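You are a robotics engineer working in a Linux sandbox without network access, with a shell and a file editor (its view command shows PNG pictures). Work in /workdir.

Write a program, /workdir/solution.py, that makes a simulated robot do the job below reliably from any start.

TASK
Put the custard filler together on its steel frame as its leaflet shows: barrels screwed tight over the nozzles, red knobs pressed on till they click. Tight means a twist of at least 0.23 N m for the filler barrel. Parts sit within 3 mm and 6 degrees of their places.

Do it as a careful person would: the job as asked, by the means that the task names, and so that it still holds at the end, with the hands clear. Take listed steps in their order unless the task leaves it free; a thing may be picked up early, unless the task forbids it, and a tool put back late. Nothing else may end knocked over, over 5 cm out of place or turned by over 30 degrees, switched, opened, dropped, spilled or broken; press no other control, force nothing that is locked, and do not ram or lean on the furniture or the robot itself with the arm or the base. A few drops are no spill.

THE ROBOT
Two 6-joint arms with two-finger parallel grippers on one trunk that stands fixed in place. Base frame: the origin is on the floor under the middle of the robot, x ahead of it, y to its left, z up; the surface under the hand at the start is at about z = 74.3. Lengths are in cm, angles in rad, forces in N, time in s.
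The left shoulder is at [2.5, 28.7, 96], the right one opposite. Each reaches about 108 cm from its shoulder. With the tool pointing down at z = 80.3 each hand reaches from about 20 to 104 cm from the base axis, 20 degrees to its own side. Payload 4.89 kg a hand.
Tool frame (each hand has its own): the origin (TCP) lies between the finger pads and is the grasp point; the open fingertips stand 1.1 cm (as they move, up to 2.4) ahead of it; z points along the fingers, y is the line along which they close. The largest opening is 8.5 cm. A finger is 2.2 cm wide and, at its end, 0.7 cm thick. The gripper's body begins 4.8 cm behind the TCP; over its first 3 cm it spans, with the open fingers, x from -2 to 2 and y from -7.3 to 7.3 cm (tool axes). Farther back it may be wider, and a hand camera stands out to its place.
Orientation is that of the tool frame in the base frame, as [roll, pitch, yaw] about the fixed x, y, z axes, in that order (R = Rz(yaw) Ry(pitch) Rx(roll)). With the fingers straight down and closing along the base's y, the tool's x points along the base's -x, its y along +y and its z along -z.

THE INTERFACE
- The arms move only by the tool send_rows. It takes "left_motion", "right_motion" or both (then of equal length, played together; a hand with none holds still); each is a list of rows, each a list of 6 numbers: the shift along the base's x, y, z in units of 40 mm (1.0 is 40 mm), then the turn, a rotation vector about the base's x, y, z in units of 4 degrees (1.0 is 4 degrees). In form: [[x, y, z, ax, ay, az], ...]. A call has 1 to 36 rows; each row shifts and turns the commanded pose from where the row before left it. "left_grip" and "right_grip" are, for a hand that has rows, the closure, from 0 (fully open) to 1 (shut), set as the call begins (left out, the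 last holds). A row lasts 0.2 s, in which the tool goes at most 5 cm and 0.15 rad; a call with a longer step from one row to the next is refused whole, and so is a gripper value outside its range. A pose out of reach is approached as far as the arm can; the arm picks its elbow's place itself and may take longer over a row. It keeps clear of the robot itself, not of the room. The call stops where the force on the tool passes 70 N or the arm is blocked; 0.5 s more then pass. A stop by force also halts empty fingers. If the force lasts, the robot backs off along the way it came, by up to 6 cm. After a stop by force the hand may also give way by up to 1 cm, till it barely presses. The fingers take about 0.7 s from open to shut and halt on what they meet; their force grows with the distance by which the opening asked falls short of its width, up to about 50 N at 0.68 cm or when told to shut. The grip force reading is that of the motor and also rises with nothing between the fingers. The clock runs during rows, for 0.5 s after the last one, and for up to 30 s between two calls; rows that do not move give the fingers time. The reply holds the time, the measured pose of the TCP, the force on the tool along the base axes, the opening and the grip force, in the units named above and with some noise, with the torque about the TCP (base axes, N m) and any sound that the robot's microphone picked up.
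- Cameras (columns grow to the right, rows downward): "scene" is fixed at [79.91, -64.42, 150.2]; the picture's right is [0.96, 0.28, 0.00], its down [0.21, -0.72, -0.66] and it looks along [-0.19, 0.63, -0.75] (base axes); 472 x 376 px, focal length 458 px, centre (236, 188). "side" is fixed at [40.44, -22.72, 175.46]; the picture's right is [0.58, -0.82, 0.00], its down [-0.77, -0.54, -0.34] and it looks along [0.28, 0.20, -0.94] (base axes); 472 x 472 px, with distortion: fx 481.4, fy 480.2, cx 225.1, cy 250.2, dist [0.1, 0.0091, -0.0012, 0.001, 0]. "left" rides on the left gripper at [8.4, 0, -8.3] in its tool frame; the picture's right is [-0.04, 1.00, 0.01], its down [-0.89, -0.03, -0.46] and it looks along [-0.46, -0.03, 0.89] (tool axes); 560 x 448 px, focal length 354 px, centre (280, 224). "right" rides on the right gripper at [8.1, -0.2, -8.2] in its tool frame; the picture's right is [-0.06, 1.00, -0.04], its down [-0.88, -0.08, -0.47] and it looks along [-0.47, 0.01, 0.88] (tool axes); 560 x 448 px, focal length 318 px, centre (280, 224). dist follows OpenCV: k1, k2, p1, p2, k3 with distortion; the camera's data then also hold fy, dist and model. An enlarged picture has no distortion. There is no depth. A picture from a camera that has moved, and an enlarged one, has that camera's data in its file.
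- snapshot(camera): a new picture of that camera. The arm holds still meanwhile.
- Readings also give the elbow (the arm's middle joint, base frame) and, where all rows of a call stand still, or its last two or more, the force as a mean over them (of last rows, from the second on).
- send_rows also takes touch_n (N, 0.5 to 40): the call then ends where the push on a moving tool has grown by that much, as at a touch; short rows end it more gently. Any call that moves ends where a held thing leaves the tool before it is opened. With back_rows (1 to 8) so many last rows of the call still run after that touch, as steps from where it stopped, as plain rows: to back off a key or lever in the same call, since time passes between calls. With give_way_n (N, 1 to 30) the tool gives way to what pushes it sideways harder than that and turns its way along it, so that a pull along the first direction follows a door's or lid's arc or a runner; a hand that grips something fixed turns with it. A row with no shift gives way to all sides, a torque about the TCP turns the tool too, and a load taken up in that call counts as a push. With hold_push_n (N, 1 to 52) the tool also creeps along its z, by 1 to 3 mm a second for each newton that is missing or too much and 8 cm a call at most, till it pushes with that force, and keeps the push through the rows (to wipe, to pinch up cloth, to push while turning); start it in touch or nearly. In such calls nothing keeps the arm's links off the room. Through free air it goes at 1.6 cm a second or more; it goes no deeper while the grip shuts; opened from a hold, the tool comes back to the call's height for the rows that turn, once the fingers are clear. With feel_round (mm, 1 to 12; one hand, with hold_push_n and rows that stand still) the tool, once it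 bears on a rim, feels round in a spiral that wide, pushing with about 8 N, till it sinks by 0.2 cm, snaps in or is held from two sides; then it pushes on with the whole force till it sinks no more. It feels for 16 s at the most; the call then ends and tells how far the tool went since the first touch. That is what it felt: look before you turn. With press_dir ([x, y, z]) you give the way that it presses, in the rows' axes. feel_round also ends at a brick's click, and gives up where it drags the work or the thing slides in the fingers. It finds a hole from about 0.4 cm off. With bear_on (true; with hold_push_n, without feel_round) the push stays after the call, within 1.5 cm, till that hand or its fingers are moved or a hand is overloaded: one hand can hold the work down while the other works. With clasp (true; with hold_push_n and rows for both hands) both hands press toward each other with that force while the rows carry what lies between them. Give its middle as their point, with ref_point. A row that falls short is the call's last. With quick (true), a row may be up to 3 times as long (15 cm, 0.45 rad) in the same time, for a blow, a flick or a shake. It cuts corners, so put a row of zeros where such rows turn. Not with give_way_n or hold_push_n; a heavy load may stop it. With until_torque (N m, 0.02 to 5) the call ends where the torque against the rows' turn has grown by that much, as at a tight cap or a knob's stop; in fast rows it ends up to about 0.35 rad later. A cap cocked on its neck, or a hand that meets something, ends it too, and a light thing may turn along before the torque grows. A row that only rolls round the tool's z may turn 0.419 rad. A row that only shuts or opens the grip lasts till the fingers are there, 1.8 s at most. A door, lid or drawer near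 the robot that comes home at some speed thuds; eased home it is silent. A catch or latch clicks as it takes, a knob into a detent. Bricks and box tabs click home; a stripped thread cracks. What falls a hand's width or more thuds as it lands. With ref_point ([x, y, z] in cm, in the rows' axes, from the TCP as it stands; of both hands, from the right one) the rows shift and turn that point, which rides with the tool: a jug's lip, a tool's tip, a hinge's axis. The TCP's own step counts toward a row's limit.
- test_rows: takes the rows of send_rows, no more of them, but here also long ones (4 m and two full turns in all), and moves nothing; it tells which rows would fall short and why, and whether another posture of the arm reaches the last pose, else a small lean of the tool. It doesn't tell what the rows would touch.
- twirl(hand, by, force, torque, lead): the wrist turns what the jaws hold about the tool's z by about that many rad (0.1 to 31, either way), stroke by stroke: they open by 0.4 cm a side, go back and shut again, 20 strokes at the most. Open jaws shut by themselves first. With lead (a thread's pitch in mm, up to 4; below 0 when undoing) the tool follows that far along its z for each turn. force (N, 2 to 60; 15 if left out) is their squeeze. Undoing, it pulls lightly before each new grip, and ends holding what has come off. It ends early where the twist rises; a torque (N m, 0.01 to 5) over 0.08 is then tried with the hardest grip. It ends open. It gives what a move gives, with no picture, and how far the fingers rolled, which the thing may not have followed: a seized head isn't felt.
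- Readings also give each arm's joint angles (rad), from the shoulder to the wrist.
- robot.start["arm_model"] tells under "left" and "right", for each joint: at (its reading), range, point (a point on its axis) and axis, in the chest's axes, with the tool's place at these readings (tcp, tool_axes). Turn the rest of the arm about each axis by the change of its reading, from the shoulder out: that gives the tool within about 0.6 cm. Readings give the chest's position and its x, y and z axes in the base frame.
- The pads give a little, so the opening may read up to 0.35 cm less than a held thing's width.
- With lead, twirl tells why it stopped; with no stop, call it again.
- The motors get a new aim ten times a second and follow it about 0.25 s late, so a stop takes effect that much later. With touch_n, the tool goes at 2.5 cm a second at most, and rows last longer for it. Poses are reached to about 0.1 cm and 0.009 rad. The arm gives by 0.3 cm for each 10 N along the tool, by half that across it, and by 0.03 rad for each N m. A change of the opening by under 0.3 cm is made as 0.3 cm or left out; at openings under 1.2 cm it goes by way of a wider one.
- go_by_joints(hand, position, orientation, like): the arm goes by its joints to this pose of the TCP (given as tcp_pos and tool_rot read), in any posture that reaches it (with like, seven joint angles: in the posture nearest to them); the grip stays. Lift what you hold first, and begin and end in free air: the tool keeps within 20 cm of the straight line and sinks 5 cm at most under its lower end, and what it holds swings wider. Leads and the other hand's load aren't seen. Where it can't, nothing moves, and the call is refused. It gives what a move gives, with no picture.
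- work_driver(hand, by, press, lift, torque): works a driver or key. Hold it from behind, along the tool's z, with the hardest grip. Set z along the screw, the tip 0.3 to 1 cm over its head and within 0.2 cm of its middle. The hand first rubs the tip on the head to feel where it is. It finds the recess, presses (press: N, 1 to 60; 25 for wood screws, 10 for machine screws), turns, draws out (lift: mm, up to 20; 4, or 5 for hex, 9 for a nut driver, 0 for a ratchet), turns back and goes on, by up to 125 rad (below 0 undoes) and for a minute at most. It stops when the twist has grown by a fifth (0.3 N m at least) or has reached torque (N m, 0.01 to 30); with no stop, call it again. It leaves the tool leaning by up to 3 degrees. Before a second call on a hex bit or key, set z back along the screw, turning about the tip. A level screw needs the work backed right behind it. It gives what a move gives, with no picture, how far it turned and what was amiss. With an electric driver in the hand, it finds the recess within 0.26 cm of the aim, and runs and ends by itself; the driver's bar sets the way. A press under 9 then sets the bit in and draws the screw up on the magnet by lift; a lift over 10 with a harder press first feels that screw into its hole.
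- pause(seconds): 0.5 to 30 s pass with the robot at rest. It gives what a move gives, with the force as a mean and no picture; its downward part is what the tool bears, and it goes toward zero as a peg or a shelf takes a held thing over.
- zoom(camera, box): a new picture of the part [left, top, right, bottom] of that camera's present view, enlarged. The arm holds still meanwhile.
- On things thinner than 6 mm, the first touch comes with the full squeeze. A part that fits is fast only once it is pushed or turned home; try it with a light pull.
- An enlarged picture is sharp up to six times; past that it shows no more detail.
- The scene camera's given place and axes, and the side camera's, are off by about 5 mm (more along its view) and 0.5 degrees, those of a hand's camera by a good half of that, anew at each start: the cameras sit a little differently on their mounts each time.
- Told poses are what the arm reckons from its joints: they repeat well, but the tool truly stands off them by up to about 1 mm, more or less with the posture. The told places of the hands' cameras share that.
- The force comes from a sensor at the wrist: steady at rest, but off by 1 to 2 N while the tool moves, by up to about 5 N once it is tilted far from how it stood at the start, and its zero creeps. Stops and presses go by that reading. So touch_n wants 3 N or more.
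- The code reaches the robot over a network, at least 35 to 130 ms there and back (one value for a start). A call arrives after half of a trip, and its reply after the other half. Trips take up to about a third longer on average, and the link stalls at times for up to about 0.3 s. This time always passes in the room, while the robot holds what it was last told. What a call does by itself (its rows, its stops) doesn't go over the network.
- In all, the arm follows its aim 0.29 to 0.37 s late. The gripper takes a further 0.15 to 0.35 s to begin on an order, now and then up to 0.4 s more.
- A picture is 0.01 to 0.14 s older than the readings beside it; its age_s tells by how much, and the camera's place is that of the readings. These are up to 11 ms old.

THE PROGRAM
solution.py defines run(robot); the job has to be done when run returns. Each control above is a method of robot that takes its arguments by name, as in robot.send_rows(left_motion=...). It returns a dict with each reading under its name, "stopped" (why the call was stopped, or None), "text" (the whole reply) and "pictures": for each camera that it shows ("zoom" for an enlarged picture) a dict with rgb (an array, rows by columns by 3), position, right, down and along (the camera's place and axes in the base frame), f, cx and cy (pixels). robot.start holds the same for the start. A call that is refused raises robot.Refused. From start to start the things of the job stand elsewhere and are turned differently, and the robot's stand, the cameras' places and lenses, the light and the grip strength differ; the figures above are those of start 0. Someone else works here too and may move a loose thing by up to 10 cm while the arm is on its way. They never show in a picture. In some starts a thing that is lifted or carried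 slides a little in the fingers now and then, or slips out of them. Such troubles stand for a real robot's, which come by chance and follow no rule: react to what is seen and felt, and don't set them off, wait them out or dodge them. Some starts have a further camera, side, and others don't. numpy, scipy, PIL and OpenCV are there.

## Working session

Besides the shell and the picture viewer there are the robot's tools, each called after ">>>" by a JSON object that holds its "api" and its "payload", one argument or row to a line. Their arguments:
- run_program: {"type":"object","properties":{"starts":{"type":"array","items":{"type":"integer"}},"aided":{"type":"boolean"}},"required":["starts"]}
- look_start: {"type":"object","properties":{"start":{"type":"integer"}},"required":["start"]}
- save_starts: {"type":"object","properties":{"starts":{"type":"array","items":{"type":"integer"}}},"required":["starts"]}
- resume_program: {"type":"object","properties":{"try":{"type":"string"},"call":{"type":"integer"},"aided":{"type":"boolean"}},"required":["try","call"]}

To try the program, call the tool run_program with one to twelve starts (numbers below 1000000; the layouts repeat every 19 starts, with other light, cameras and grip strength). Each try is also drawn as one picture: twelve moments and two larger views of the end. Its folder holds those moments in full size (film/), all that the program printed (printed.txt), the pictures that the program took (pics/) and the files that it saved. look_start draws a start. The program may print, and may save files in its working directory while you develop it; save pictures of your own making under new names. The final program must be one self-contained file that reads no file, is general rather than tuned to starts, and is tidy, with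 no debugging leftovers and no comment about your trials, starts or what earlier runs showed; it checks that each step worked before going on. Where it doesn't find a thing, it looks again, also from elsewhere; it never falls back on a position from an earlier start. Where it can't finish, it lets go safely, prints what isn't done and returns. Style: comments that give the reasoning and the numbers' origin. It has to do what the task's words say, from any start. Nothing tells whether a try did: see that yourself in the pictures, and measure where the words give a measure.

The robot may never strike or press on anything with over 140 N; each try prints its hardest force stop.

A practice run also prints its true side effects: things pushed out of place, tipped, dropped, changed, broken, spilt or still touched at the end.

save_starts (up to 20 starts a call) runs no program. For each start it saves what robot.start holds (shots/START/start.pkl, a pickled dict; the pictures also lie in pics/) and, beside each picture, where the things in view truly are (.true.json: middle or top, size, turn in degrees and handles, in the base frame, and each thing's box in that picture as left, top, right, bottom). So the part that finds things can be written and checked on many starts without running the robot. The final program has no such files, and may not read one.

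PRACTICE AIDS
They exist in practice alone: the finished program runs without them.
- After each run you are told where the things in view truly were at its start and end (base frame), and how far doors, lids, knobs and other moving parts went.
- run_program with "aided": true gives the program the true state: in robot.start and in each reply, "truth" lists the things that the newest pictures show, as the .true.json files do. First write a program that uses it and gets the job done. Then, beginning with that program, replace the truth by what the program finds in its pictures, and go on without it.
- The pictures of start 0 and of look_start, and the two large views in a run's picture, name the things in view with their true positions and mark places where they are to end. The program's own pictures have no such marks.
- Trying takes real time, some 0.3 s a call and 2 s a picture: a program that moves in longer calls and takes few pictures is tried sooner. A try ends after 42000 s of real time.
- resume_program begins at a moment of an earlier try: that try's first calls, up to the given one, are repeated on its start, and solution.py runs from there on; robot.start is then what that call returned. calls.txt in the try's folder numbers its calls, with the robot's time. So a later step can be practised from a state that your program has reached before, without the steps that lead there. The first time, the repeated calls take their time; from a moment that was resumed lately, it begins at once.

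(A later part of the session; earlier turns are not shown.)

```bash
cd /workdir && cat src/10_shapes.py
```

```text
"""Puts the custard filler together: nozzles, barrels, pistons, push bar, knobs.

Every thing is known by its shape. The hands' cameras are first calibrated on the bolted
frame, then a survey maps what lies on the bench. Each part is fetched with a grasp that is
planned against that map, measured in the fingers, lowered into its place by feel and
checked in a picture. Lengths are in cm; poses are 4 x 4 matrices in the base frame.
"""
import itertools

import cv2
import numpy as np
from scipy.spatial.transform import Rotation

# ----------------------------------------------------------------------------------- poses

UP = np.array([0.0, 0.0, 1.0])
POINTING_DOWN = np.diag([-1.0, 1.0, -1.0, 1.0])


def shift(vector):
    """The pose, or stack of poses, that shifts by vector."""
    vector = np.asarray(vector, float)
    pose = np.tile(np.eye(4), vector.shape[:-1] + (1, 1))
    pose[..., :3, 3] = vector
    return pose


def turn(vector):
    """The pose, or stack of poses, that turns by a rotation vector."""
    vector = np.asarray(vector, float)
    pose = np.tile(np.eye(4), vector.shape[:-1] + (1, 1))
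    matrices = Rotation.from_rotvec(vector.reshape(-1, 3)).as_matrix()
    pose[..., :3, :3] = matrices.reshape(vector.shape[:-1] + (3, 3))
    return pose


def yawed(degrees):
    return turn(np.multiply.outer(np.radians(degrees), UP))


def pitched(degrees):
    return turn(np.multiply.outer(np.radians(degrees), [0.0, 1.0, 0.0]))


def carry(pose, points):
    """Points (n x 3) moved by a pose, or by each of a stack of poses."""
    return points @ np.swapaxes(pose[..., :3, :3], -1, -2) + pose[..., None, :3, 3]


def turn_between(start, end):
    """The rotation vector, in base axes, that turns one pose into another."""
    relative = end[..., :3, :3] @ np.swapaxes(start[..., :3, :3], -1, -2)
    return Rotation.from_matrix(relative).as_rotvec()


def length(vector):
    return np.linalg.norm(vector, axis=-1)


def unit(vector):
    return vector / np.maximum(length(vector), 1e-9)[..., None]


def degrees_between(a, b):
    return np.degrees(np.arccos(np.clip(np.sum(unit(a) * unit(b), -1), -1, 1)))


def spaced(start, end, step):
    """Evenly spread points between two ends, at most step apart, half a step in."""
    start, end = np.asarray(start, float), np.asarray(end, float)
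    count = max(1, int(np.ceil(length(end - start) / step)))
    return start + np.outer((np.arange(count) + 0.5) / count, end - start)


def grid(*axes):
    return np.array(list(itertools.product(*axes)), float)


# ---------------------------------------------------------------------------------- shapes

class Shape:
    """A rigid body made of boxes and of a turned profile that stands at each centre.

    profile: (height, radius) along the outside; rings: (height, radius) of circles that show
    as edges; boxes: (middle, size); marks: for each colour, points that show in it.
    """

    def __init__(self, profile=(), rings=(), boxes=(), centres=((0, 0),), marks=None):
        self.bands = [(a, b) for a, b in zip(profile, profile[1:]) if b[0] > a[0]]
        self.rings = rings
        self.boxes = [(np.array(mid, float), np.array(size) / 2) for mid, size in boxes]
        self.centres = np.array([(x, y, 0.0) for x, y in centres])
        self.marks = marks or {}
        self.skin = self._skin()
        self.middle = (self.skin.min(0) + self.skin.max(0)) / 2
        self.half = self.skin.max(0) - self.middle
        self._creases = {}

    def _skin(self):
        """Points on the surface, close enough together to test for collisions."""
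        parts = []
        angles = np.radians(np.arange(0, 360, 22.5))
        for (low, high), centre in itertools.product(self.bands, self.centres):
            for z, r in np.linspace(low, high, 2 + int(high[0] - low[0])):
                parts.append(centre + np.c_[r * np.cos(angles), r * np.sin(angles), 0 * angles + z])
        for mid, half in self.boxes:
            parts.append(mid + grid(*[np.linspace(-h, h, 2 + int(2 * h)) for h in half]))
        return np.vstack(parts)

    def distance(self, points):
        """From the surface to each point; below zero inside."""
        best = np.full(points.shape[:-1], np.inf)
        z = points[..., 2]
        for centre in self.centres if self.bands else ():
            r = np.hypot(points[..., 0] - centre[0], points[..., 1] - centre[1])
            for (z0, r0), (z1, r1) in self.bands:
                side = r - r0 - (r1 - r0) * np.clip((z - z0) / (z1 - z0), 0, 1)
                end = np.maximum(z0 - z, z - z1)
                corner = np.sqrt(side * side + end * end)
                best = np.minimum(best, np.where((side > 0) & (end > 0), corner,
                                                 np.maximum(side, end)))
        for mid, half in self.boxes:
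            over = np.abs(points - mid) - half
            best = np.minimum(best, length(np.maximum(over, 0)) + np.minimum(over.max(-1), 0))
        return best

    def creases(self, step):
        """Points on the rings and box edges, each followed by its direction (n x 6)."""
        if step not in self._creases:
            parts = []
            for (z, r), centre in itertools.product(self.rings, self.centres):
                a = np.linspace(0, 2 * np.pi, max(10, int(2 * np.pi * r / step)), endpoint=False)
                ring = centre + np.c_[r * np.cos(a), r * np.sin(a), 0 * a + z]
                parts.append(np.c_[ring, -np.sin(a), np.cos(a), 0 * a])
            for (mid, half), axis in itertools.product(self.boxes, range(3)):
                for signs in grid([0], (-1, 1), (-1, 1)):
                    along, edge = np.eye(3)[axis], mid + np.roll(signs, axis) * half
                    line = spaced(edge - along * half, edge + along * half, 2 * step)
                    parts.append(np.c_[line, np.tile(along, (len(line), 1))])
            self._creases[step] = np.vstack(parts)
        return self._creases[step]

    def outline(self, eye, step):
        """The edges that an eye sees, as points and directions."""
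        parts = [self.creases(step)]
        for ((z0, r0), (z1, r1)), centre in itertools.product(self.bands, self.centres):
            x, y, z = eye - centre
            # A cone's flank is seen edge-on where its normal is square to the line of sight.
            cosine = (r0 + (r1 - r0) * (z - z0) / (z1 - z0)) / max(np.hypot(x, y), 1e-6)
            for sign in (-1, 1) if abs(cosine) < 1 and z1 - z0 > step / 2 else ():
                angle = np.arctan2(y, x) + sign * np.arccos(cosine)
                out = np.array([np.cos(angle), np.sin(angle), 0])
                low, high = centre + r0 * out + z0 * UP, centre + r1 * out + z1 * UP
                line = spaced(low, high, step)
                parts.append(np.c_[line, np.tile(unit(high - low), (len(line), 1))])
        edges = np.vstack(parts)
        points, rays = edges[:, :3], unit(eye - edges[:, :3])
        reach = np.geomspace(0.12, 2 * length(self.half), 14)
        hidden = self.distance(points[:, None] + rays[:, None] * reach[:, None]).min(1) < -0.02
        shown = ~hidden & (np.abs(np.sum(rays * edges[:, 3:], 1)) < 0.985)
        return points[shown], edges[shown, 3:]


def circle(radius, heights):
    angles = np.radians(np.arange(0, 360, 45))
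    return np.array([(radius * np.cos(a), radius * np.sin(a), z) for z in heights for a in angles])


# Sizes are measured in close pictures of a kit whose seats are 7.04 apart. A kit's parts all
# scale alike, by some percent, and the frame gives that scale. Each origin is at the foot.
PITCH = 7.04
SHAPES = {
    "frame": Shape(
        profile=[(5.1, 1.42), (6.08, 1.42), (6.2, 1.3)], rings=[(6.13, 0.89), (6.2, 1.3)],
        boxes=[((0, 0, 4.8), (6.3, 23.3, 0.6))]
        + [((0, side * 11.35, 2.4), (6.3, 0.6, 4.2)) for side in (-1, 1)]
        + [((0, side * 10.52, 0.15), (9.4, 2.26, 0.3)) for side in (-1, 1)],
        centres=[(0, -PITCH), (0, 0), (0, PITCH)]),
    "nozzle": Shape(
        profile=[(0, 0.4), (2.0, 0.84), (3.72, 0.84), (3.72, 1.31), (4.4, 1.31), (4.5, 1.22)],
        rings=[(0, 0.4), (3.72, 1.31), (4.4, 1.31), (4.5, 1.22), (4.5, 0.69)],
        marks={"plain": circle(1.0, [4.4])}),
    "barrel": Shape(
        profile=[(0, 2.03), (0.1, 2.11), (2.02, 2.11), (2.02, 1.86), (7.3, 1.86)],
        rings=[(0, 1.58), (0.03, 2.06), (2.0, 2.08), (7.3, 1.86)],
        marks={"blue": circle(1.85, [0.5, 1.3]), "plain": circle(1.2, [6.0])}),
    "piston": Shape(
        profile=[(0, 1.36), (0.15, 1.51), (2.4, 1.51), (2.5, 1.42), (2.5, 0.66), (7.33, 0.66),
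                 (7.33, 0.375), (9.1, 0.375), (9.3, 0.2)],
        rings=[(0.5, 1.51), (0.72, 1.51), (1.75, 1.51), (1.97, 1.51), (2.42, 1.5), (2.5, 0.66),
               (7.33, 0.66), (9.1, 0.375)],
        marks={"plain": circle(1.0, [2.3])}),
    "knob": Shape(
        profile=[(0, 1.07), (0.08, 1.13), (1.4, 1.13), (1.72, 1.0), (1.9, 0.6), (2.0, 0.0)],
        rings=[(0.06, 1.12), (1.72, 1.0)],
        marks={"red": circle(0.75, [0.5, 1.4])}),
    "bar": Shape(
        boxes=[((0, 0, 0.56), (18.3, 2.63, 1.12))], rings=[(1.12, 0.44)],
        centres=[(-PITCH, 0), (0, 0), (PITCH, 0)],
        marks={"plain": grid((-8, -5, -2, 2, 5, 8), (-0.7, 0.7), [1.12])}),
    "rack": Shape(
        boxes=[((0, 0, 1.5), (16.9, 3.76, 3.0))],
        marks={"blue": grid((-7.6, -4, -1.5, 1.5, 4, 7.6), (-1.2, 1.2), [2.0])}),
    "rest": Shape(
        boxes=[((0, 0, 0.2), (9.4, 4.6, 0.4))]
        + [((side * 4.2, 0, 0.75), (1.0, 4.6, 1.5)) for side in (-1, 1)],
        marks={"blue": grid((-4, -1.5, 1.5, 4), (-1.8, 1.8), [0.4])}),
    "mould": Shape(
        profile=[(0, 2.6), (1.0, 2.9), (3.5, 2.9)], rings=[(3.4, 2.9), (3.5, 2.35)],
        marks={"plain": circle(2.6, [3.5])}),
    # The leaflet's board, from its lower edge up; it leans back on a stand.
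    "leaflet": Shape(boxes=[((0.1, 0, 14.7), (0.2, 40.5, 29.4))]),
}
LEAFLET_LEAN = 30

# The frame is bolted to the bench, so the bench's front edge and the two walls keep their
# distances from it. In the frame's axes: x away from the robot, y along the seats to the left.
BENCH_FRONT, BACK_WALL, SIDE_WALL = -40.5, 39.0, 46.0
# Right of this stands another job's kit, which the hands only pass at a height.
OTHER_JOB, OTHER_JOB_HEIGHT = -49.0, 27.0


class Thing:
    """A shape at a pose."""

    def __init__(self, kind, pose, scale):
        self.kind, self.pose, self.scale = kind, pose, scale
        self.shape = SHAPES[kind]
        self.seat = None

    def at(self, pose):
        return Thing(self.kind, pose, self.scale)

    def point(self, local):
        return self.pose[:3, 3] + np.asarray(local) * self.scale @ self.pose[:3, :3].T

    def local(self, points):
        return (points - self.pose[:3, 3]) @ self.pose[:3, :3] / self.scale

    @property
    def middle(self):
        return self.point(self.shape.middle)

    @property
    def axis(self):
        return self.pose[:3, 2]

    @property
    def tilt(self):
        return degrees_between(self.axis, UP)

    def distance(self, points, within):
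        """Distances to the surface, worked out only where they may be under `within`."""
        local = self.local(points)
        over = np.abs(local - self.shape.middle) - self.shape.half
        result = np.maximum(np.maximum(over[..., 0], over[..., 1]), over[..., 2]) * self.scale
        near = result < within
        if near.any():
            result[near] = self.shape.distance(local[near]) * self.scale
        return result

    def outline(self, eye, step):
        points, directions = self.shape.outline(self.local(eye), step)
        return self.point(points), directions @ self.pose[:3, :3].T


class World:
    """The map: the frame, the room around it, and the things seen on the bench."""

    def __init__(self):
        self.frame = None
        self.things = []
        # Until the survey is done, anything up to a standing piston's height may be anywhere.
        self.unknown_height = 11.0

    @property
    def bench(self):
        return self.frame.pose[2, 3]

    def spot(self, x, y, z=0.0):
        return carry(self.frame.pose, np.array([[x, y, z]], float))[0]

    def on_bench(self, points):
        """Base points in the frame's axes."""
        return (points - self.frame.pose[:3, 3]) @ self.frame.pose[:3, :3]

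    def loose(self, kind):
        return [thing for thing in self.things if thing.kind == kind and thing.seat is None]

    def solids(self, but=()):
        return [thing for thing in [self.frame] + self.things if thing and thing not in but]

    def room(self, centres, radii, solids, within=1.5):
        """The free space round each ball; values over `within` are only lower bounds."""
        if self.frame is None:
            return np.full(centres.shape[:-1], within)
        x, y, z = np.moveaxis(self.on_bench(centres), -1, 0)
        # The walls get 1 cm more, since their distance is known no better than that.
        free = np.minimum(np.minimum(BACK_WALL - x, SIDE_WALL - y) - 1.0, z - self.unknown_height)
        free = np.minimum(free, np.maximum(y - OTHER_JOB, z - OTHER_JOB_HEIGHT))
        flat, margin = centres.reshape(-1, 3), np.max(radii) + within
        low, high = flat.min(0), flat.max(0)
        for thing in solids:
            middle, size = thing.middle, length(thing.shape.half) * thing.scale
            if length(middle - np.clip(middle, low, high)) < size + margin:
                free = np.minimum(free, thing.distance(centres, radii + within))
        return free - radii
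```

```bash
cd /workdir && cat src/20_arm.py
```

```text
# ------------------------------------------------------------------------------------ arms

class Setback(Exception):
    """A step went wrong in a way that a new look and another try may mend."""


class Slipped(Setback):
    """The held part has left the fingers."""


# Link lengths as robot.start["arm_model"] gives them. The left arm mirrors the right one.
ARM_FOOT = np.array([6.0, -42.0, 96.0])
UPPER_ARM, FOREARM, WRIST_ASIDE, WRIST_AHEAD, HAND_LENGTH = 42.5, 39.2, 13.4, 10.0, 24.2
# The joints' ranges, narrowed to keep off a stretched or folded elbow and a straight wrist.
JOINT_LOW = np.array([-1.5, -1.3, 0.22, -0.9, 0.35, -2.9])
JOINT_HIGH = np.array([1.6, 1.8, 2.55, 4.5, 2.8, 2.9])
WIDEST = 8.5


def fingertip(width):
    """How far the fingertips stand ahead of the TCP; the linkage swings them out as it shuts."""
    return np.interp(width, [0, 2.0, 3.5, 5.5, 7.0, WIDEST], [2.4, 2.42, 2.34, 2.05, 1.67, 1.1])


def hand_balls(width):
    """The hand at an opening as balls (x, y, z, radius) in tool axes, traced from pictures."""
    inner, tip = width / 2, fingertip(width)

    def chain(xs, start, end, radius):
        count = 2 + int(length(np.subtract(end, start)) / (1.4 * radius))
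        return [(x, side * y, z, radius) for y, z in np.linspace(start, end, count)
                for x in xs for side in (-1, 1)]

    knuckle = (inner + 2.55, tip - 4.9)
    balls = chain((-0.85, -0.3, 0.3, 0.85), (inner + 0.35, tip - 0.25), (inner + 0.35, tip - 3.5), 0.35)
    balls += chain((-0.5, 0.5), (inner + 0.8, tip - 1.1), (inner + 0.8, tip - 3.6), 0.52)
    balls += chain((-0.7, 0.7), (inner + 0.75, tip - 4.35), knuckle, 0.75)
    balls += chain((-0.9, 0.9), knuckle, (5.7 + 0.09 * width, -6.2 - 0.28 * width), 0.9)
    balls += chain((-1.2, 1.2), (inner + 0.75, tip - 4.5), (1.4, -7.0), 0.8)
    balls += chain([0], (0.8, -6.8), (2.3, -8.4), 2.1)
    balls += [(0, 0, z, 4.2) for z in (-13, -16, -19, -22, -25.5)]
    balls += [(-4.2, y, z, 1.7) for y in (-1.3, 1.3) for z in (-9.3, -11)]
    balls += [(5, 0, -11.6, 1.1), (6.5, 0, -10.9, 1.1), (8.2, 0, -9.9, 2.4)]
    return np.array(balls)


class Arm:
    """One arm: its kinematics, its readings and its moves."""

    def __init__(self, robot, name, world):
        self.robot, self.name, self.world = robot, name, world
        self.mirror = np.diag([1.0, -1.0 if name == "left" else 1.0, 1.0, 1.0])
        self.other = None
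        self.held = None  # the part in the fingers, with its pose in tool axes
        self.offset = np.zeros(3)  # from this arm's told positions to the map's
        self.camera_fix = np.eye(4)  # from the camera's told pose to its true one
        self.read(robot.start)
        self.aim = self.told
        picture = robot.start["pictures"][name]
        self.mount = np.linalg.inv(self.told) @ camera_pose(picture)
        self.focal = picture["f"]
        self.picture_size = np.array(picture["rgb"].shape[1::-1], float)

    def read(self, reply):
        def mine(key):
            return np.array(reply[f"{self.name}_{key}"], float)

        self.told = shift(mine("tcp_pos"))
        self.told[:3, :3] = Rotation.from_euler("xyz", mine("tool_rot")).as_matrix()
        self.joints = np.delete(mine("joint angles"), 2)  # the third reading is no real joint
        self.width = float(mine("width"))
        self.force, self.torque = mine("contact_force"), mine("ft_torque")
        return reply

    @property
    def pose(self):
        return shift(self.offset) @ self.told

    @property
    def camera(self):
        """The camera's true pose in tool axes."""
        return self.mount @ self.camera_fix

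    def solve(self, poses):
        """Joint angles for tool poses, elbow up, and whether each lies within the ranges."""
        poses = self.mirror @ poses @ self.mirror
        across, along = poses[..., :3, 0], poses[..., :3, 2]
        wrist = poses[..., :3, 3] - HAND_LENGTH * along - ARM_FOOT
        aside = WRIST_ASIDE / np.maximum(length(wrist[..., :2]), WRIST_ASIDE)
        pan = np.arctan2(wrist[..., 1], wrist[..., 0]) - np.arcsin(aside)
        out = np.stack([np.cos(pan), np.sin(pan), 0 * pan], -1)
        slope = np.arctan2(-np.sum(along * out, -1), -along[..., 2])
        ahead = np.sum(wrist * out, -1) - WRIST_AHEAD * np.cos(slope)
        above = wrist[..., 2] + WRIST_AHEAD * np.sin(slope)
        cosine = (ahead ** 2 + above ** 2 - UPPER_ARM ** 2 - FOREARM ** 2) / (2 * UPPER_ARM * FOREARM)
        elbow = np.arccos(np.clip(cosine, -1, 1))
        lift = np.arctan2(ahead, above) - np.arctan2(FOREARM * np.sin(elbow),
                                                     UPPER_ARM + FOREARM * np.cos(elbow))
        swing = np.arccos(np.clip(np.sum(along * np.cross(UP, out), -1), -1, 1))
        back = np.sin(slope)[..., None] * UP - np.cos(slope)[..., None] * out
        roll = np.arctan2(np.sum(across * np.cross(along, back), -1), np.sum(across * back, -1))
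        joints = np.stack([pan, lift, elbow, lift + elbow - slope, swing, roll], -1)
        return joints, np.all((joints > JOINT_LOW) & (joints < JOINT_HIGH), -1)

    def forward(self, joints):
        """For rows of joint angles: the tool's poses, and the links as balls."""
        pan, lift, elbow, bend, swing, roll = np.atleast_2d(joints).T[:, :, None]
        out = np.hstack([np.cos(pan), np.sin(pan), 0 * pan])
        side, slope = np.cross(UP, out), lift + elbow - bend
        knee = ARM_FOOT + UPPER_ARM * (np.sin(lift) * out + np.cos(lift) * UP)
        first = knee + FOREARM * (np.sin(lift + elbow) * out + np.cos(lift + elbow) * UP)
        second = first + WRIST_ASIDE * side
        back = np.sin(slope) * UP - np.cos(slope) * out
        along = np.cos(swing) * side - np.sin(swing) * (np.sin(slope) * out + np.cos(slope) * UP)
        across = np.cos(roll) * back + np.sin(roll) * np.cross(along, back)
        poses = shift(second - WRIST_AHEAD * back + HAND_LENGTH * along)
        poses[:, :3, :3] = np.stack([across, np.cross(along, across), along], -1)
        links = [(ARM_FOOT + 13.8 * side, knee + 13.8 * side, 7, 6.5), (knee, knee + 7 * side, 2, 6.5),
                 (knee, first, 9, 4.8), (first - 1.5 * side, second, 4, 4.8),
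                 (second + 1.5 * back, second - 5 * back, 2, 4.8)]
        balls = [np.c_[(a + t * (b - a)) @ self.mirror[:3, :3], 0 * pan + radius]
                 for a, b, count, radius in links for t in np.linspace(0, 1, count)]
        return self.mirror @ poses @ self.mirror, np.stack(balls, 1)

    def link_room(self, joints):
        """The least free space between the links and the room, the robot's stand or the other arm."""
        poses, links = self.forward(joints)
        body = hand_balls(WIDEST)
        body = np.vstack([body[body[:, 3] > 2], [(0, 0, -3, 7.5)]])
        hand = carry(poses, body[:, :3])
        other_pose, other = self.other.forward(self.other.joints)
        other = np.vstack([other[0], np.c_[carry(other_pose[0], body[:, :3]), body[:, 3]]])
        centres, radii = np.hstack([links[..., :3], hand]), np.r_[links[0, :, 3], body[:, 3]]
        to_other = length(centres[:, :, None] - other[:, :3]) - other[:, 3] - radii[:, None] - 2
        # The stand: a slab up to x = 20 and z = 80 that bears a mast between the arms.
        to_stand = np.minimum(np.maximum(centres[..., 0] - 20, centres[..., 2] - 80),
                              length(centres[..., :2] - [-3, 0]) - 8) - radii
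        to_self = (length(hand[:, :, None] - links[:, None, :18, :3])
                   - links[0, :18, 3] - body[:, 3:])
        to_room = self.world.room(links[..., :3], links[0, :, 3], self.world.solids(), 3.0) - 0.7
        return np.min([to_other.min((1, 2)), to_stand.min(1), to_self.min((1, 2)),
                       to_room.min(1)], 0)

    def hand_room(self, poses, width, solids, held=None):
        """The least free space round the hand, and what it holds, at each pose."""
        balls = hand_balls(width)
        if held:
            skin = held.point(held.shape.skin)
            balls = np.vstack([balls, np.c_[skin, np.zeros(len(skin))]])
        return self.world.room(carry(poses, balls[:, :3]), balls[:, 3], solids).min(-1)

    def rows_through(self, poses):
        """Rows, in the interface's units of 4 cm and 4 degrees, from the last aim through poses."""
        poses = np.concatenate([self.aim[None], shift(-self.offset) @ poses])
        return np.c_[np.diff(poses[:, :3, 3], axis=0),
                     np.degrees(turn_between(poses[:-1], poses[1:]))] / 4

    def can_follow(self, poses):
        """Asks the robot, which knows its own body best."""
        keep = np.unique(np.linspace(0, len(poses) - 1, 36).round().astype(int))
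        rows = self.rows_through(poses[keep]).tolist()
        try:
            return "short" not in self.robot.test_rows(**{f"{self.name}_motion": rows})["text"]
        except self.robot.Refused:
            return False

    def note(self, reply):
        """Takes a reply's readings, for both arms, and notices a lost part."""
        self.read(reply)
        self.other.read(reply)
        if self.held and self.width < self.held_width - 0.4:
            raise Slipped(f"the {self.held.kind} slipped out")
        return reply

    def send(self, poses, rest=0, **options):
        """Moves through poses, one a row, and stands for `rest` rows more."""
        poses = np.concatenate([poses] + [poses[-1:]] * rest)
        for part in np.array_split(poses, int(np.ceil(len(poses) / 36))):
            options[f"{self.name}_motion"] = self.rows_through(part).tolist()
            reply = self.read(self.robot.send_rows(**options))
            short = "out of reach" in reply["text"]
            self.aim = self.told if reply["stopped"] or short else shift(-self.offset) @ part[-1]
            self.note(reply)
            if short or (reply["stopped"] and "touch_n" not in options):
                raise Setback(f"the {self.name} arm stopped: {reply['stopped'] or 'out of reach'}")
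            if reply["stopped"]:
                break
        return reply

    def line(self, goal, step=2.0, rest=0, **options):
        """Moves the tool straight to a pose, by `step` cm a row."""
        return self.send(between(shift(self.offset) @ self.aim, goal, step), rest, **options)

    def set_opening(self, width):
        grip = {f"{self.name}_grip": float(np.clip(1 - width / WIDEST, 0, 1))}
        return self.send((shift(self.offset) @ self.aim)[None], **grip)

    def routes(self, goal):
        """Ways through joint space to the goal's angles, the lowest and shortest first."""
        start = self.joints
        # Tipping the shoulder back lifts the hand; the wrist's counter-turn keeps its attitude.
        raised = np.array([0, -1.0, 0, -1.0, 0, 0])
        drawn_in = np.array([0.25, -1.0, 1.0, 0, 0, 0])
        yield [start, goal]
        for lift in (0.04, 0.08, 0.13, 0.19, 0.26, 0.35):
            yield [start, (start + goal) / 2 + lift * raised, goal]
            yield [start, start + lift * raised, goal]
            yield [start, goal + lift * raised, goal]
            yield [start, start + lift * raised, goal + lift * raised, goal]
            yield [start, start + lift * drawn_in, goal + lift * drawn_in, goal]
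        draw = np.random.default_rng(0)
        for _ in range(60):
            via = (start + goal) / 2 + 0.3 * raised + draw.normal(0, 0.3, 6)
            yield [start, start + draw.uniform(0, 0.15) * raised, via,
                   goal + draw.uniform(0, 0.15) * raised, goal]

    def pace(self, corners):
        """Joint angles, one set a row, along a route; it starts and ends gently."""
        fine = np.vstack([np.linspace(a, b, 40) for a, b in zip(corners, corners[1:])])
        poses = self.forward(fine)[0]
        # A row may go 5 cm and 0.15 rad; a loaded hand is given more time.
        effort = np.maximum(length(np.diff(poses[:, :3, 3], axis=0)) / (3.2 if self.held else 4.4),
                            length(turn_between(poses[:-1], poses[1:])) / 0.13)
        done = np.r_[0, np.cumsum(effort + 1e-9)]
        steps = np.r_[0.3, 0.6, np.ones(max(0, int(np.ceil(done[-1] - 1.8)))), 0.6, 0.3]
        marks = np.cumsum(steps) / steps.sum() * done[-1]
        return np.stack([np.interp(marks, done, column) for column in fine.T], 1)

    def go(self, goal, rest=0):
        """Takes the tool to a pose by a way that keeps 1.2 cm clear of everything on the map."""
        def room(joints):
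            poses = self.forward(joints)[0]
            return np.minimum(self.hand_room(poses, self.width, self.world.solids(), self.held),
                              self.link_room(joints))

        target = self.solve(goal)[0]
        needed = min(1.2, room(np.array([self.joints, target])).min() - 0.1)
        low, high = np.minimum(JOINT_LOW, self.joints), np.maximum(JOINT_HIGH, self.joints)
        for corners in self.routes(target):
            joints = self.pace(corners)
            halves = (np.vstack([self.joints, joints[:-1]]) + joints) / 2
            if np.any((joints < low - 0.02) | (joints > high + 0.02)):
                continue
            if room(joints).min() < needed or room(halves).min() < needed:
                continue
            poses = self.forward(joints)[0]
            if self.can_follow(poses):
                return self.send(poses, rest)
        raise Setback(f"no free way for the {self.name} arm")

    def park(self):
        """Draws the arm up and in, out of the other's way and off the wall."""
        parked = self.mirror @ shift([26, -26, 136]) @ POINTING_DOWN @ self.mirror
        if length(self.pose[:3, 3] - parked[:3, 3]) > 2:
            self.go(parked)

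    def look_at(self, target, distance, ray=-UP, heading=None):
        """Brings the camera to see a point from as near that distance and ray as it can."""
        self.other.park()
        # The point is aimed 13 degrees above the picture's middle, where no finger hides it.
        sight = self.camera @ turn([np.radians(13), 0, 0])
        slants = [(0, 0)] + list(itertools.product((8, 16, 24, 32, 42, 52), range(0, 360, 30)))
        slant, bearing, spin, farther = np.array([
            s + rest for s in slants
            for rest in itertools.product(range(-180, 180, 20), (1.0, 1.2, 1.45, 1.8))]).T
        sights = (shift(target) @ yawed(bearing) @ pitched(slant) @ yawed(spin - bearing)
                  @ POINTING_DOWN @ shift(np.outer(-distance * farther, UP)))
        poses = sights @ np.linalg.inv(sight)
        joints, reached = self.solve(poses)
        cost = degrees_between(sights[:, :3, 2], np.asarray(ray)) + 50 * (farther - 1)
        if heading is None:
            cost += 6 * np.abs(joints - self.joints).max(1)
        else:
            cost += 0.3 * degrees_between(poses[:, :3, 1], yawed(heading)[:3, 1])
        order = [i for i in np.argsort(cost) if reached[i]]
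        for start in range(0, len(order), 40):
            batch = np.array(order[start:start + 40])
            room = np.minimum(self.hand_room(poses[batch], self.width, self.world.solids(), self.held),
                              self.link_room(joints[batch]))
            for i in batch[room > 1.4][:2]:
                try:
                    return self.go(poses[i], rest=3)
                except Slipped:
                    raise
                except Setback:
                    continue
        raise Setback(f"the {self.name} camera can't get a view")

    def view(self, target=None, span=None):
        """A picture, enlarged so that it is `span` cm high at the target if one is given."""
        if target is None:
            return View(self.robot.snapshot(camera=self.name)["pictures"][self.name], self)
        x, y, depth = carry(np.linalg.inv(self.pose @ self.camera), np.array([target]))[0]
        size = self.picture_size
        half = size / 2 * np.clip(self.focal * span / max(depth, 1) / size[1], 1 / 6, 1)
        middle = np.clip(size / 2 + self.focal * np.array([x, y]) / max(depth, 1), half, size - half)
        box = [int(v) for v in np.r_[middle - half, middle + half]]
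        return View(self.robot.zoom(camera=self.name, box=box)["pictures"]["zoom"], self)


def between(start, end, step):
    """Poses along the straight way after start up to end, at most step cm and 0.1 rad apart."""
    way, twist = end[:3, 3] - start[:3, 3], turn_between(start, end)
    count = max(1, int(np.ceil(max(length(way) / step, length(twist) / 0.1))))
    share = np.arange(1, count + 1)[:, None] / count
    poses = turn(share * twist) @ start
    poses[:, :3, 3] = start[:3, 3] + share * way
    return poses
```

```bash
cd /workdir && cat src/30_vision.py dev/e5.py dev/hook.py dev/build.sh dev/truth.py dev/log.sh
```

```text
# ---------------------------------------------------------------------------------- vision

def camera_pose(picture):
    pose = shift(picture["position"])
    pose[:3, :3] = Rotation.from_matrix(
        np.c_[picture["right"], picture["down"], picture["along"]]).as_matrix()
    return pose


def sample(image, pixels):
    """The image at pixel places (n x m x 2); a pixel's middle lies at a half."""
    where = np.asarray(pixels - 0.5, np.float32)
    return cv2.remap(image, where[..., 0], where[..., 1], cv2.INTER_LINEAR,
                     borderMode=cv2.BORDER_REPLICATE)


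class View:
    """A hand camera's picture, with what is needed to compare it with shapes."""

    def __init__(self, picture, arm):
        self.arm, self.told, self.width = arm, camera_pose(picture), arm.width
        self.focal, self.centre = picture["f"], np.array([picture["cx"], picture["cy"]])
        self.rgb = np.asarray(picture["rgb"])
        self.size = np.array(self.rgb.shape[1::-1])
        # Logarithms make an edge's strength independent of exposure and colour cast.
        self.logs = np.log(cv2.GaussianBlur(self.rgb.astype(np.float32), (0, 0), 0.9) + 20)

    @property
    def pose(self):
        return shift(self.arm.offset) @ self.told @ self.arm.camera_fix

    @property
    def eye(self):
        return self.pose[:3, 3]

    def local(self, points):
        pose = self.pose
        return (points - pose[:3, 3]) @ pose[:3, :3]

    def project(self, points):
        local = self.local(points)
        return self.centre + self.focal * local[..., :2] / np.maximum(local[..., 2:], 0.5)


def find_frame(view, around, top):
    """The frame's rough pose from its three bores, dark discs in a row at about that height."""
    cell = 0.15
    axis = np.arange(-32, 32, cell)
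    plane = np.stack(np.broadcast_arrays(around[0] + axis[:, None], around[1] + axis, top), -1)
    light = sample(view.logs.max(2), view.project(plane))
    dx, dy = np.mgrid[-10:11, -10:11] * cell
    radius, angle = np.hypot(dx, dy), np.arctan2(dy, dx)
    bore = (radius > 0.45) & (radius < 0.75)  # wider than the push bar's holes
    rims = [(radius > 1.0) & (radius < 1.35) & (np.cos(angle - k * np.pi / 3) > 0.85) for k in range(6)]
    discs = np.min([cv2.filter2D(light, -1, rim / rim.sum() - bore / bore.sum()) for rim in rims], 0)
    discs = np.maximum(discs, 0)
    best, frame = 0.2, None  # a bore is at least a fifth darker than its rim
    # The robot faces the bench, so the row runs roughly across its view.
    for yaw, scale in itertools.product(np.arange(-35, 35, 1.0), np.arange(0.92, 1.13, 0.02)):
        step = yawed(yaw)[:2, 1] * PITCH * scale / cell
        ends = [cv2.warpAffine(discs, np.float32([[1, 0, k * step[1]], [0, 1, k * step[0]]]),
                               discs.shape) for k in (-1, 1)]
        _, score, _, (column, row) = cv2.minMaxLoc(discs * ends[0] * ends[1])
        if np.cbrt(score) > best:
            best = np.cbrt(score)
            frame = Thing("frame", shift(plane[row, column] - 6.2 * scale * UP) @ yawed(yaw), scale)
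    return frame

def run(robot):
    world = World()
    left, right = Arm(robot, 'left', world), Arm(robot, 'right', world)
    left.other, right.other = right, left
    for a in (left, right): print(a.joints, a.solve(a.pose), a.forward(a.joints)[0][0][:3, 3], a.pose[:3, 3])
    around = np.array([72, (left.pose[1, 3] + right.pose[1, 3]) / 2 + 3, 80.5])
    right.park()
    left.look_at(around, 55, unit(np.array([.45, 0, -1])), 0)
    world.frame = find_frame(left.view(around, 48), around, 80.5)
    print(world.frame.pose[:3, 3], world.frame.scale)
    world.things = [Thing('leaflet', world.frame.pose @ shift([15, -2, 0]) @ pitched(30), 1.25)]
    yaw = np.degrees(np.arctan2(world.frame.pose[1, 0], world.frame.pose[0, 0]))
    top = world.spot(0, 0, 6.2)
    for arm, ys in ((left, (38, 19, 0)), (right, (-19, -38))):
        for heading, (x, y), dist in ((0, (.1, 0), 36), (0, (.7, .3), 26), (60, (0, .6), 25), (130, (-.3, .1), 26), (-60, (.3, -.6), 25), (-130, (.1, -.1), 26)):
            _TAG[0] = 'cal'
            try: arm.look_at(top, dist, world.frame.pose[:3, :3] @ [x, y, -1], yaw + heading)
            except Setback as e: print(e); continue
            arm.view(top, 21)
        for k, y in enumerate(ys):
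            for x in (-17, 10)[::1 if k % 2 else -1]:
                _TAG[0] = 'survey'
                try: arm.look_at(world.spot(x, y), 46, -UP, yaw)
                except Setback as e: print(e); continue
                arm.view(world.spot(x, y), 42)


# ---- development hook (not part of the final program)
import pickle as _pk, time as _time, traceback as _tb
np.set_printoptions(precision=2, suppress=True, linewidth=200)
_VIEWS = []; _TAG = ['']; _LAST = {}
_vinit = View.__init__
def _vnew(self, picture, arm):
    _vinit(self, picture, arm)
    self.n = _LAST.get('n')
    w = arm.world
    _VIEWS.append(dict(n=self.n, tag=_TAG[0], who=[f.name for f in _tb.extract_stack()[-6:-2]], hand=arm.name, width=arm.width, mount=arm.mount, fix=arm.camera_fix.copy(), offset=arm.offset.copy(),
        pic={k: v for k, v in picture.items() if k != 'rgb'}, truth=_LAST.get('truth'), held=arm.held and (arm.held.kind, arm.held.pose.copy()),
        frame=w.frame and (w.frame.pose.copy(), w.frame.scale), things=[(t.kind, t.pose.copy(), t.scale, t.seat) for t in w.things]))
View.__init__ = _vnew
class _Spy:
    def __init__(s, robot):
        s._r = robot; s.start = robot.start; s.Refused = robot.Refused; s.log = open('trace.txt', 'w'); s.n = 0; s.t = {}
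    def __getattr__(s, name):
        def call(**k):
            t = _time.time(); s.n += 1
            try: r = getattr(s._r, name)(**k)
            except s.Refused as e:
                s.log.write(f'{s.n} {name} REFUSED {e}\n'); raise
            s.t[name] = s.t.get(name, 0) + _time.time() - t
            _LAST.update(n=s.n, truth=r.get('truth'))
            hand = k.get('hand') or k.get('camera') or ('left' if 'left_motion' in k else 'right')
            extra = [l for l in r['text'].split('\n') if not l.startswith(('left_', 'right_', 'chest', 'time_s')) and 'joints allow' not in l]
            args = {a: (len(v) if 'motion' in a else round(v, 2) if isinstance(v, float) else v) for a, v in k.items()}
            state = ' '.join(str(r.get(x, '')) for x in ['time_s'] + [hand + '_' + x for x in ('tcp_pos', 'width', 'grasp_force', 'contact_force', 'ft_torque')])
            who = '/'.join(f.name for f in _tb.extract_stack()[-5:-1] if f.name not in ('send', '_vnew'))
            s.log.write(f'{s.n} {who} {name} {args} {state} {extra}\n'); s.log.flush()
            return r
        return call
_run = run
def run(robot):
    spy = _Spy(robot); t = _time.time()
    try: _run(spy)
    finally:
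        _pk.dump(_VIEWS, open('views.pkl', 'wb'))
        print('real', round(_time.time() - t), 'cpu', round(_time.process_time()), {k: round(v) for k, v in spy.t.items()}, 'views', len(_VIEWS))
        print(' ' * 2000)
#!/bin/bash
# build.sh [extra files]: development build with hook
cd /workdir; cat src/*.py "$@" dev/hook.py > solution.py; python3 -c "import solution"
import json,glob
def truth(i):
    T={}
    for f in glob.glob(f'/workdir/shots/{i}/pics/*.true.json'):
        for t in json.load(open(f))['things']:
            key=(t['name'],tuple(t.get('centre',t.get('top',[0]))))
            T[key]=t
    return sorted(T.values(),key=lambda t:t['name'])
if __name__=='__main__':
    for i in range(20):
        T=truth(i)
        print('==',i)
        names=sorted(set(t['name'] for t in T))
        for n in names:
            ts=[t for t in T if t['name']==n]
            if n in('bar rest','nozzle rack','small nylon mould') and i>1: continue
            print(' ',n,ts[0].get('size'),ts[0].get('foot_top_z'),' '.join(f"({t['centre'][0]:.0f},{t['centre'][1]:.0f}"+(f",y{t['yaw']:.0f}" if n in('filler barrel','push bar') else '')+(f",t{t['tilt']}" if t['tilt'] else '')+')' for t in ts))
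#!/bin/bash
d=$(ls -d /workdir/runs/* | tail -1); echo $d; sed 's/"[a-z]* joints allow[^"]*"//' $d/printed.txt | grep -v "^ *$" | cut -c1-${1:-330}
```

>>> {"api": "run_program", "payload": {
  "starts": [0],
  "aided": true
}}

```text
start 0: the program ran to its end; ended at 99 s after 73 calls; force stops 0; side effects: none; picture: runs/008_start0/film.png
truly, at the start (base frame, cm): push bar middle [62.0, -3.9, 76.4], turned -109.0 degrees; steel nozzle middle [68.7, -20.6, 76.6], turned -10.0 degrees; white piston middle [51.2, -17.4, 79.0], turned -41.0 degrees; steel nozzle middle [48.8, -9.6, 76.6], turned -12.0 degrees; white piston middle [79.4, -18.2, 79.0], turned -101.0 degrees; steel nozzle middle [76.8, 20.6, 76.6], turned -72.0 degrees; white piston middle [79.4, -12.3, 79.0], turned 135.0 degrees; filler barrel middle [58.5, 19.3, 76.4], turned 125.0 degrees; red knob middle [62.0, 12.7, 75.3], turned 157.0 degrees; filler barrel middle [92.2, 12.1, 76.4], turned 12.0 degrees; red knob middle [76.1, -27.8, 75.3], turned -17.0 degrees; filler barrel middle [80.8, 0.5, 76.4], turned 50.0 degrees; red knob middle [49.6, -27.5, 75.3], turned -71.0 degrees; nozzle rack middle [73.9, 13.8, 75.9], turned -127.0 degrees; bar rest middle [63.0, -3.4, 75.1], turned -90.0 degrees; small nylon mould middle [66.1, -36.6, 76.1], turned -120.0 degrees
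truly, at the end (base frame, cm): push bar middle [62.0, -3.9, 76.4], turned -109.0 degrees; steel nozzle middle [68.7, -20.6, 76.6], turned -10.0 degrees; white piston middle [51.2, -17.4, 79.0], turned -41.0 degrees; steel nozzle middle [48.8, -9.6, 76.6], turned -12.0 degrees; white piston middle [79.4, -18.2, 79.0], turned -101.0 degrees; steel nozzle middle [76.8, 20.6, 76.6], turned -72.0 degrees; white piston middle [79.4, -12.3, 79.0], turned 135.0 degrees; filler barrel middle [58.5, 19.3, 76.4], turned 125.0 degrees; red knob middle [62.0, 12.7, 75.3], turned 157.0 degrees; filler barrel middle [92.2, 12.1, 76.4], turned 12.0 degrees; red knob middle [76.1, -27.8, 75.3], turned -17.0 degrees; filler barrel middle [80.8, 0.5, 76.4], turned 50.0 degrees; red knob middle [49.6, -27.5, 75.3], turned -71.0 degrees; small nylon mould middle [72.4, -48.0, 76.1], turned -67.0 degrees; small nylon mould middle [74.2, -39.6, 76.1], turned -129.0 degrees; steel ejector pin middle [70.3, -60.6, 76.7], turned -107.0 degrees
[0.26 0.37 1.49 1.85 1.57 0.26] (array([0.26, 0.37, 1.49, 1.85, 1.57, 0.26]), np.True_) [ 63.51  13.03 100.56] [ 63.51  13.05 100.47]
[-0.1   0.13  1.56  1.7   1.57 -0.1 ] (array([-0.1 ,  0.13,  1.56,  1.7 ,  1.57, -0.1 ]), np.True_) [ 61.54 -34.01 109.09] [ 61.55 -34.01 109.07]
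[73.45 -5.43 74.3 ] 1.0
real 83 cpu 2 {'test_rows': 4, 'send_rows': 66, 'zoom': 12} views 23
```

```bash
cd /workdir && cut -c1-300 runs/008_start0/trace.txt | head -40; ls runs/008_start0/pics | head -60; cat dev/mont.py
```

```text
1 run/park/go/can_follow test_rows {'right_motion': 13}       ['every row is in reach']
2 run/park/go send_rows {'right_motion': 13} 3.4 [25.89, -25.99, 136.01] 8.5 0.0 [0.2, -0.5, -0.2] [0.09, 0.03, -0.01] []
3 run/look_at/go/can_follow test_rows {'left_motion': 10}       ['every row is in reach']
4 run/look_at/go send_rows {'left_motion': 13} 6.8 [59.29, -8.13, 123.79] 8.5 0.0 [-0.1, 0.6, -0.9] [-0.07, -0.02, -0.03] []
5 <module>/run/run/view zoom {'camera': 'left', 'box': [82, 0, 479, 317]}       ['1.41 times; it has an f, cx and cy of its own']
6 run/look_at/go/can_follow test_rows {'left_motion': 8}       ['every row is in reach']
7 run/look_at/go send_rows {'left_motion': 11} 10.6 [72.06, -6.11, 106.9] 8.5 0.1 [-0.5, 0.7, -0.4] [-0.1, -0.07, -0.02] []
8 <module>/run/run/view zoom {'camera': 'left', 'box': [148, 36, 413, 248]}       ['2.11 times; it has an f, cx and cy of its own']
9 run/look_at/go/can_follow test_rows {'left_motion': 5}       ['every row is in reach']
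10 run/look_at/go send_rows {'left_motion': 8} 13.1 [70.19, -6.16, 97.0] 8.5 0.0 [-0.4, -0.4, -0.1] [0.07, -0.03, 0.0] []
11 <module>/run/run/view zoom {'camera': 'left', 'box': [96, 0, 463, 294]}       ['1.52 times; it has an f, cx and cy of its own']
12 run/look_at/go/can_follow test_rows {'left_motion': 11}       ['every row is in reach']
13 run/look_at/go send_rows {'left_motion': 14} 16.8 [72.68, -8.13, 96.17] 8.5 0.0 [0.5, -0.5, -1.2] [0.13, 0.05, 0.03] []
14 <module>/run/run/view zoom {'camera': 'left', 'box': [88, 0, 470, 305]}       ['1.47 times; it has an f, cx and cy of its own']
15 run/look_at/go/can_follow test_rows {'left_motion': 11}       ['every row is in reach']
16 run/look_at/go send_rows {'left_motion': 14} 20.5 [74.98, -2.22, 96.99] 8.5 0.1 [0.6, 0.1, -0.6] [-0.04, 0.12, 0.0] []
17 <module>/run/run/view zoom {'camera': 'left', 'box': [95, 0, 463, 293]}       ['1.52 times; it has an f, cx and cy of its own']
18 run/look_at/go/can_follow test_rows {'left_motion': 27}       ['every row is in reach']
19 run/look_at/go send_rows {'left_motion': 30} 27.4 [75.82, -2.26, 95.97] 8.5 0.0 [0.6, 1.0, 0.9] [-0.11, 0.06, -0.01] []
20 <module>/run/run/view zoom {'camera': 'left', 'box': [89, 0, 471, 305]}       ['1.47 times; it has an f, cx and cy of its own']
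21 run/look_at/go/can_follow test_rows {'left_motion': 14}       ['every row is in reach']
22 run/look_at/go send_rows {'left_motion': 17} 31.7 [67.37, -6.87, 96.16] 8.5 0.1 [0.0, 0.2, -0.1] [-0.01, 0.0, -0.02] []
23 <module>/run/run/view zoom {'camera': 'left', 'box': [95, 0, 462, 293]}       ['1.53 times; it has an f, cx and cy of its own']
24 run/look_at/go/can_follow test_rows {'left_motion': 21}       ['every row is in reach']
25 run/look_at/go send_rows {'left_motion': 24} 37.7 [85.42, 20.84, 108.94] 8.5 0.2 [-0.1, -1.1, -0.8] [0.19, -0.02, 0.01] []
26 <module>/run/run/view zoom {'camera': 'left', 'box': [71, 0, 487, 332]}       ['1.35 times; it has an f, cx and cy of its own']
27 run/look_at/go/can_follow test_rows {'left_motion': 9}       ['every row is in reach']
28 run/look_at/go send_rows {'left_motion': 12} 41.0 [70.26, 26.26, 109.1] 8.5 0.1 [0.2, -0.8, -1.5] [0.2, 0.08, 0.0] []
29 <module>/run/run/view zoom {'camera': 'left', 'box': [72, 0, 487, 331]}       ['1.35 times; it has an f, cx and cy of its own']
30 run/look_at/go/can_follow test_rows {'left_motion': 8}       ['every row is in reach']
31 run/look_at/go send_rows {'left_motion': 11} 44.1 [67.52, 16.42, 110.04] 8.5 0.0 [0.9, 0.2, -1.3] [-0.02, 0.19, 0.02] []
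32 <module>/run/run/view zoom {'camera': 'left', 'box': [71, 0, 487, 332]}       ['1.35 times; it has an f, cx and cy of its own']
33 run/look_at/go/can_follow test_rows {'left_motion': 7}       ['every row is in reach']
34 run/look_at/go send_rows {'left_motion': 10} 47.0 [83.53, 12.01, 110.24] 8.5 0.0 [0.0, 0.5, -0.3] [-0.08, 0.01, 0.01] []
35 <module>/run/run/view zoom {'camera': 'left', 'box': [71, 0, 486, 332]}       ['1.35 times; it has an f, cx and cy of its own']
36 run/look_at/go/can_follow test_rows {'left_motion': 8}       ['every row is in reach']
37 run/look_at/go send_rows {'left_motion': 11} 50.3 [74.09, -8.56, 109.43] 8.5 0.0 [-0.3, -0.1, -0.7] [0.01, -0.04, -0.01] []
38 <module>/run/run/view zoom {'camera': 'left', 'box': [73, 0, 488, 332]}       ['1.35 times; it has an f, cx and cy of its own']
39 run/look_at/go/can_follow test_rows {'left_motion': 6}       ['every row is in reach']
40 run/look_at/go send_rows {'left_motion': 9} 53.0 [62.9, -2.02, 110.03] 8.5 0.0 [0.4, 0.2, -1.0] [-0.02, 0.11, 0.01] []
000_left.json
000_left.png
000_right.json
000_right.png
000_scene.json
000_scene.png
000_side.json
000_side.png
006_zoom.json
006_zoom.png
009_zoom.json
009_zoom.png
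013_zoom.json
013_zoom.png
016_zoom.json
016_zoom.png
020_zoom.json
020_zoom.png
024_zoom.json
024_zoom.png
027_zoom.json
027_zoom.png
031_zoom.json
031_zoom.png
034_zoom.json
034_zoom.png
038_zoom.json
038_zoom.png
041_zoom.json
041_zoom.png
045_zoom.json
045_zoom.png
048_zoom.json
048_zoom.png
054_zoom.json
054_zoom.png
058_zoom.json
058_zoom.png
062_zoom.json
062_zoom.png
065_zoom.json
065_zoom.png
069_zoom.json
069_zoom.png
072_zoom.json
072_zoom.png
076_zoom.json
076_zoom.png
079_zoom.json
079_zoom.png
083_zoom.json
083_zoom.png
086_zoom.json
086_zoom.png
import sys
from PIL import Image
out=sys.argv[1]; n=int(sys.argv[2]); fs=sys.argv[3:]
ims=[Image.open(f).convert('RGB') for f in fs]
w=max(i.width for i in ims);h=max(i.height for i in ims)
M=Image.new('RGB',(w*n,h*((len(ims)+n-1)//n)))
for j,i in enumerate(ims): M.paste(i,((j%n)*w,(j//n)*h))
M.save('/workdir/pics/'+out+'.png')
```

```bash
cd /workdir && python3 dev/mont.py m1 5 runs/008_start0/pics/*zoom*.png; python3 -c "
from PIL import Image
im=Image.open('pics/m1.png');print(im.size)"
```

```text
(2800, 2240)
```

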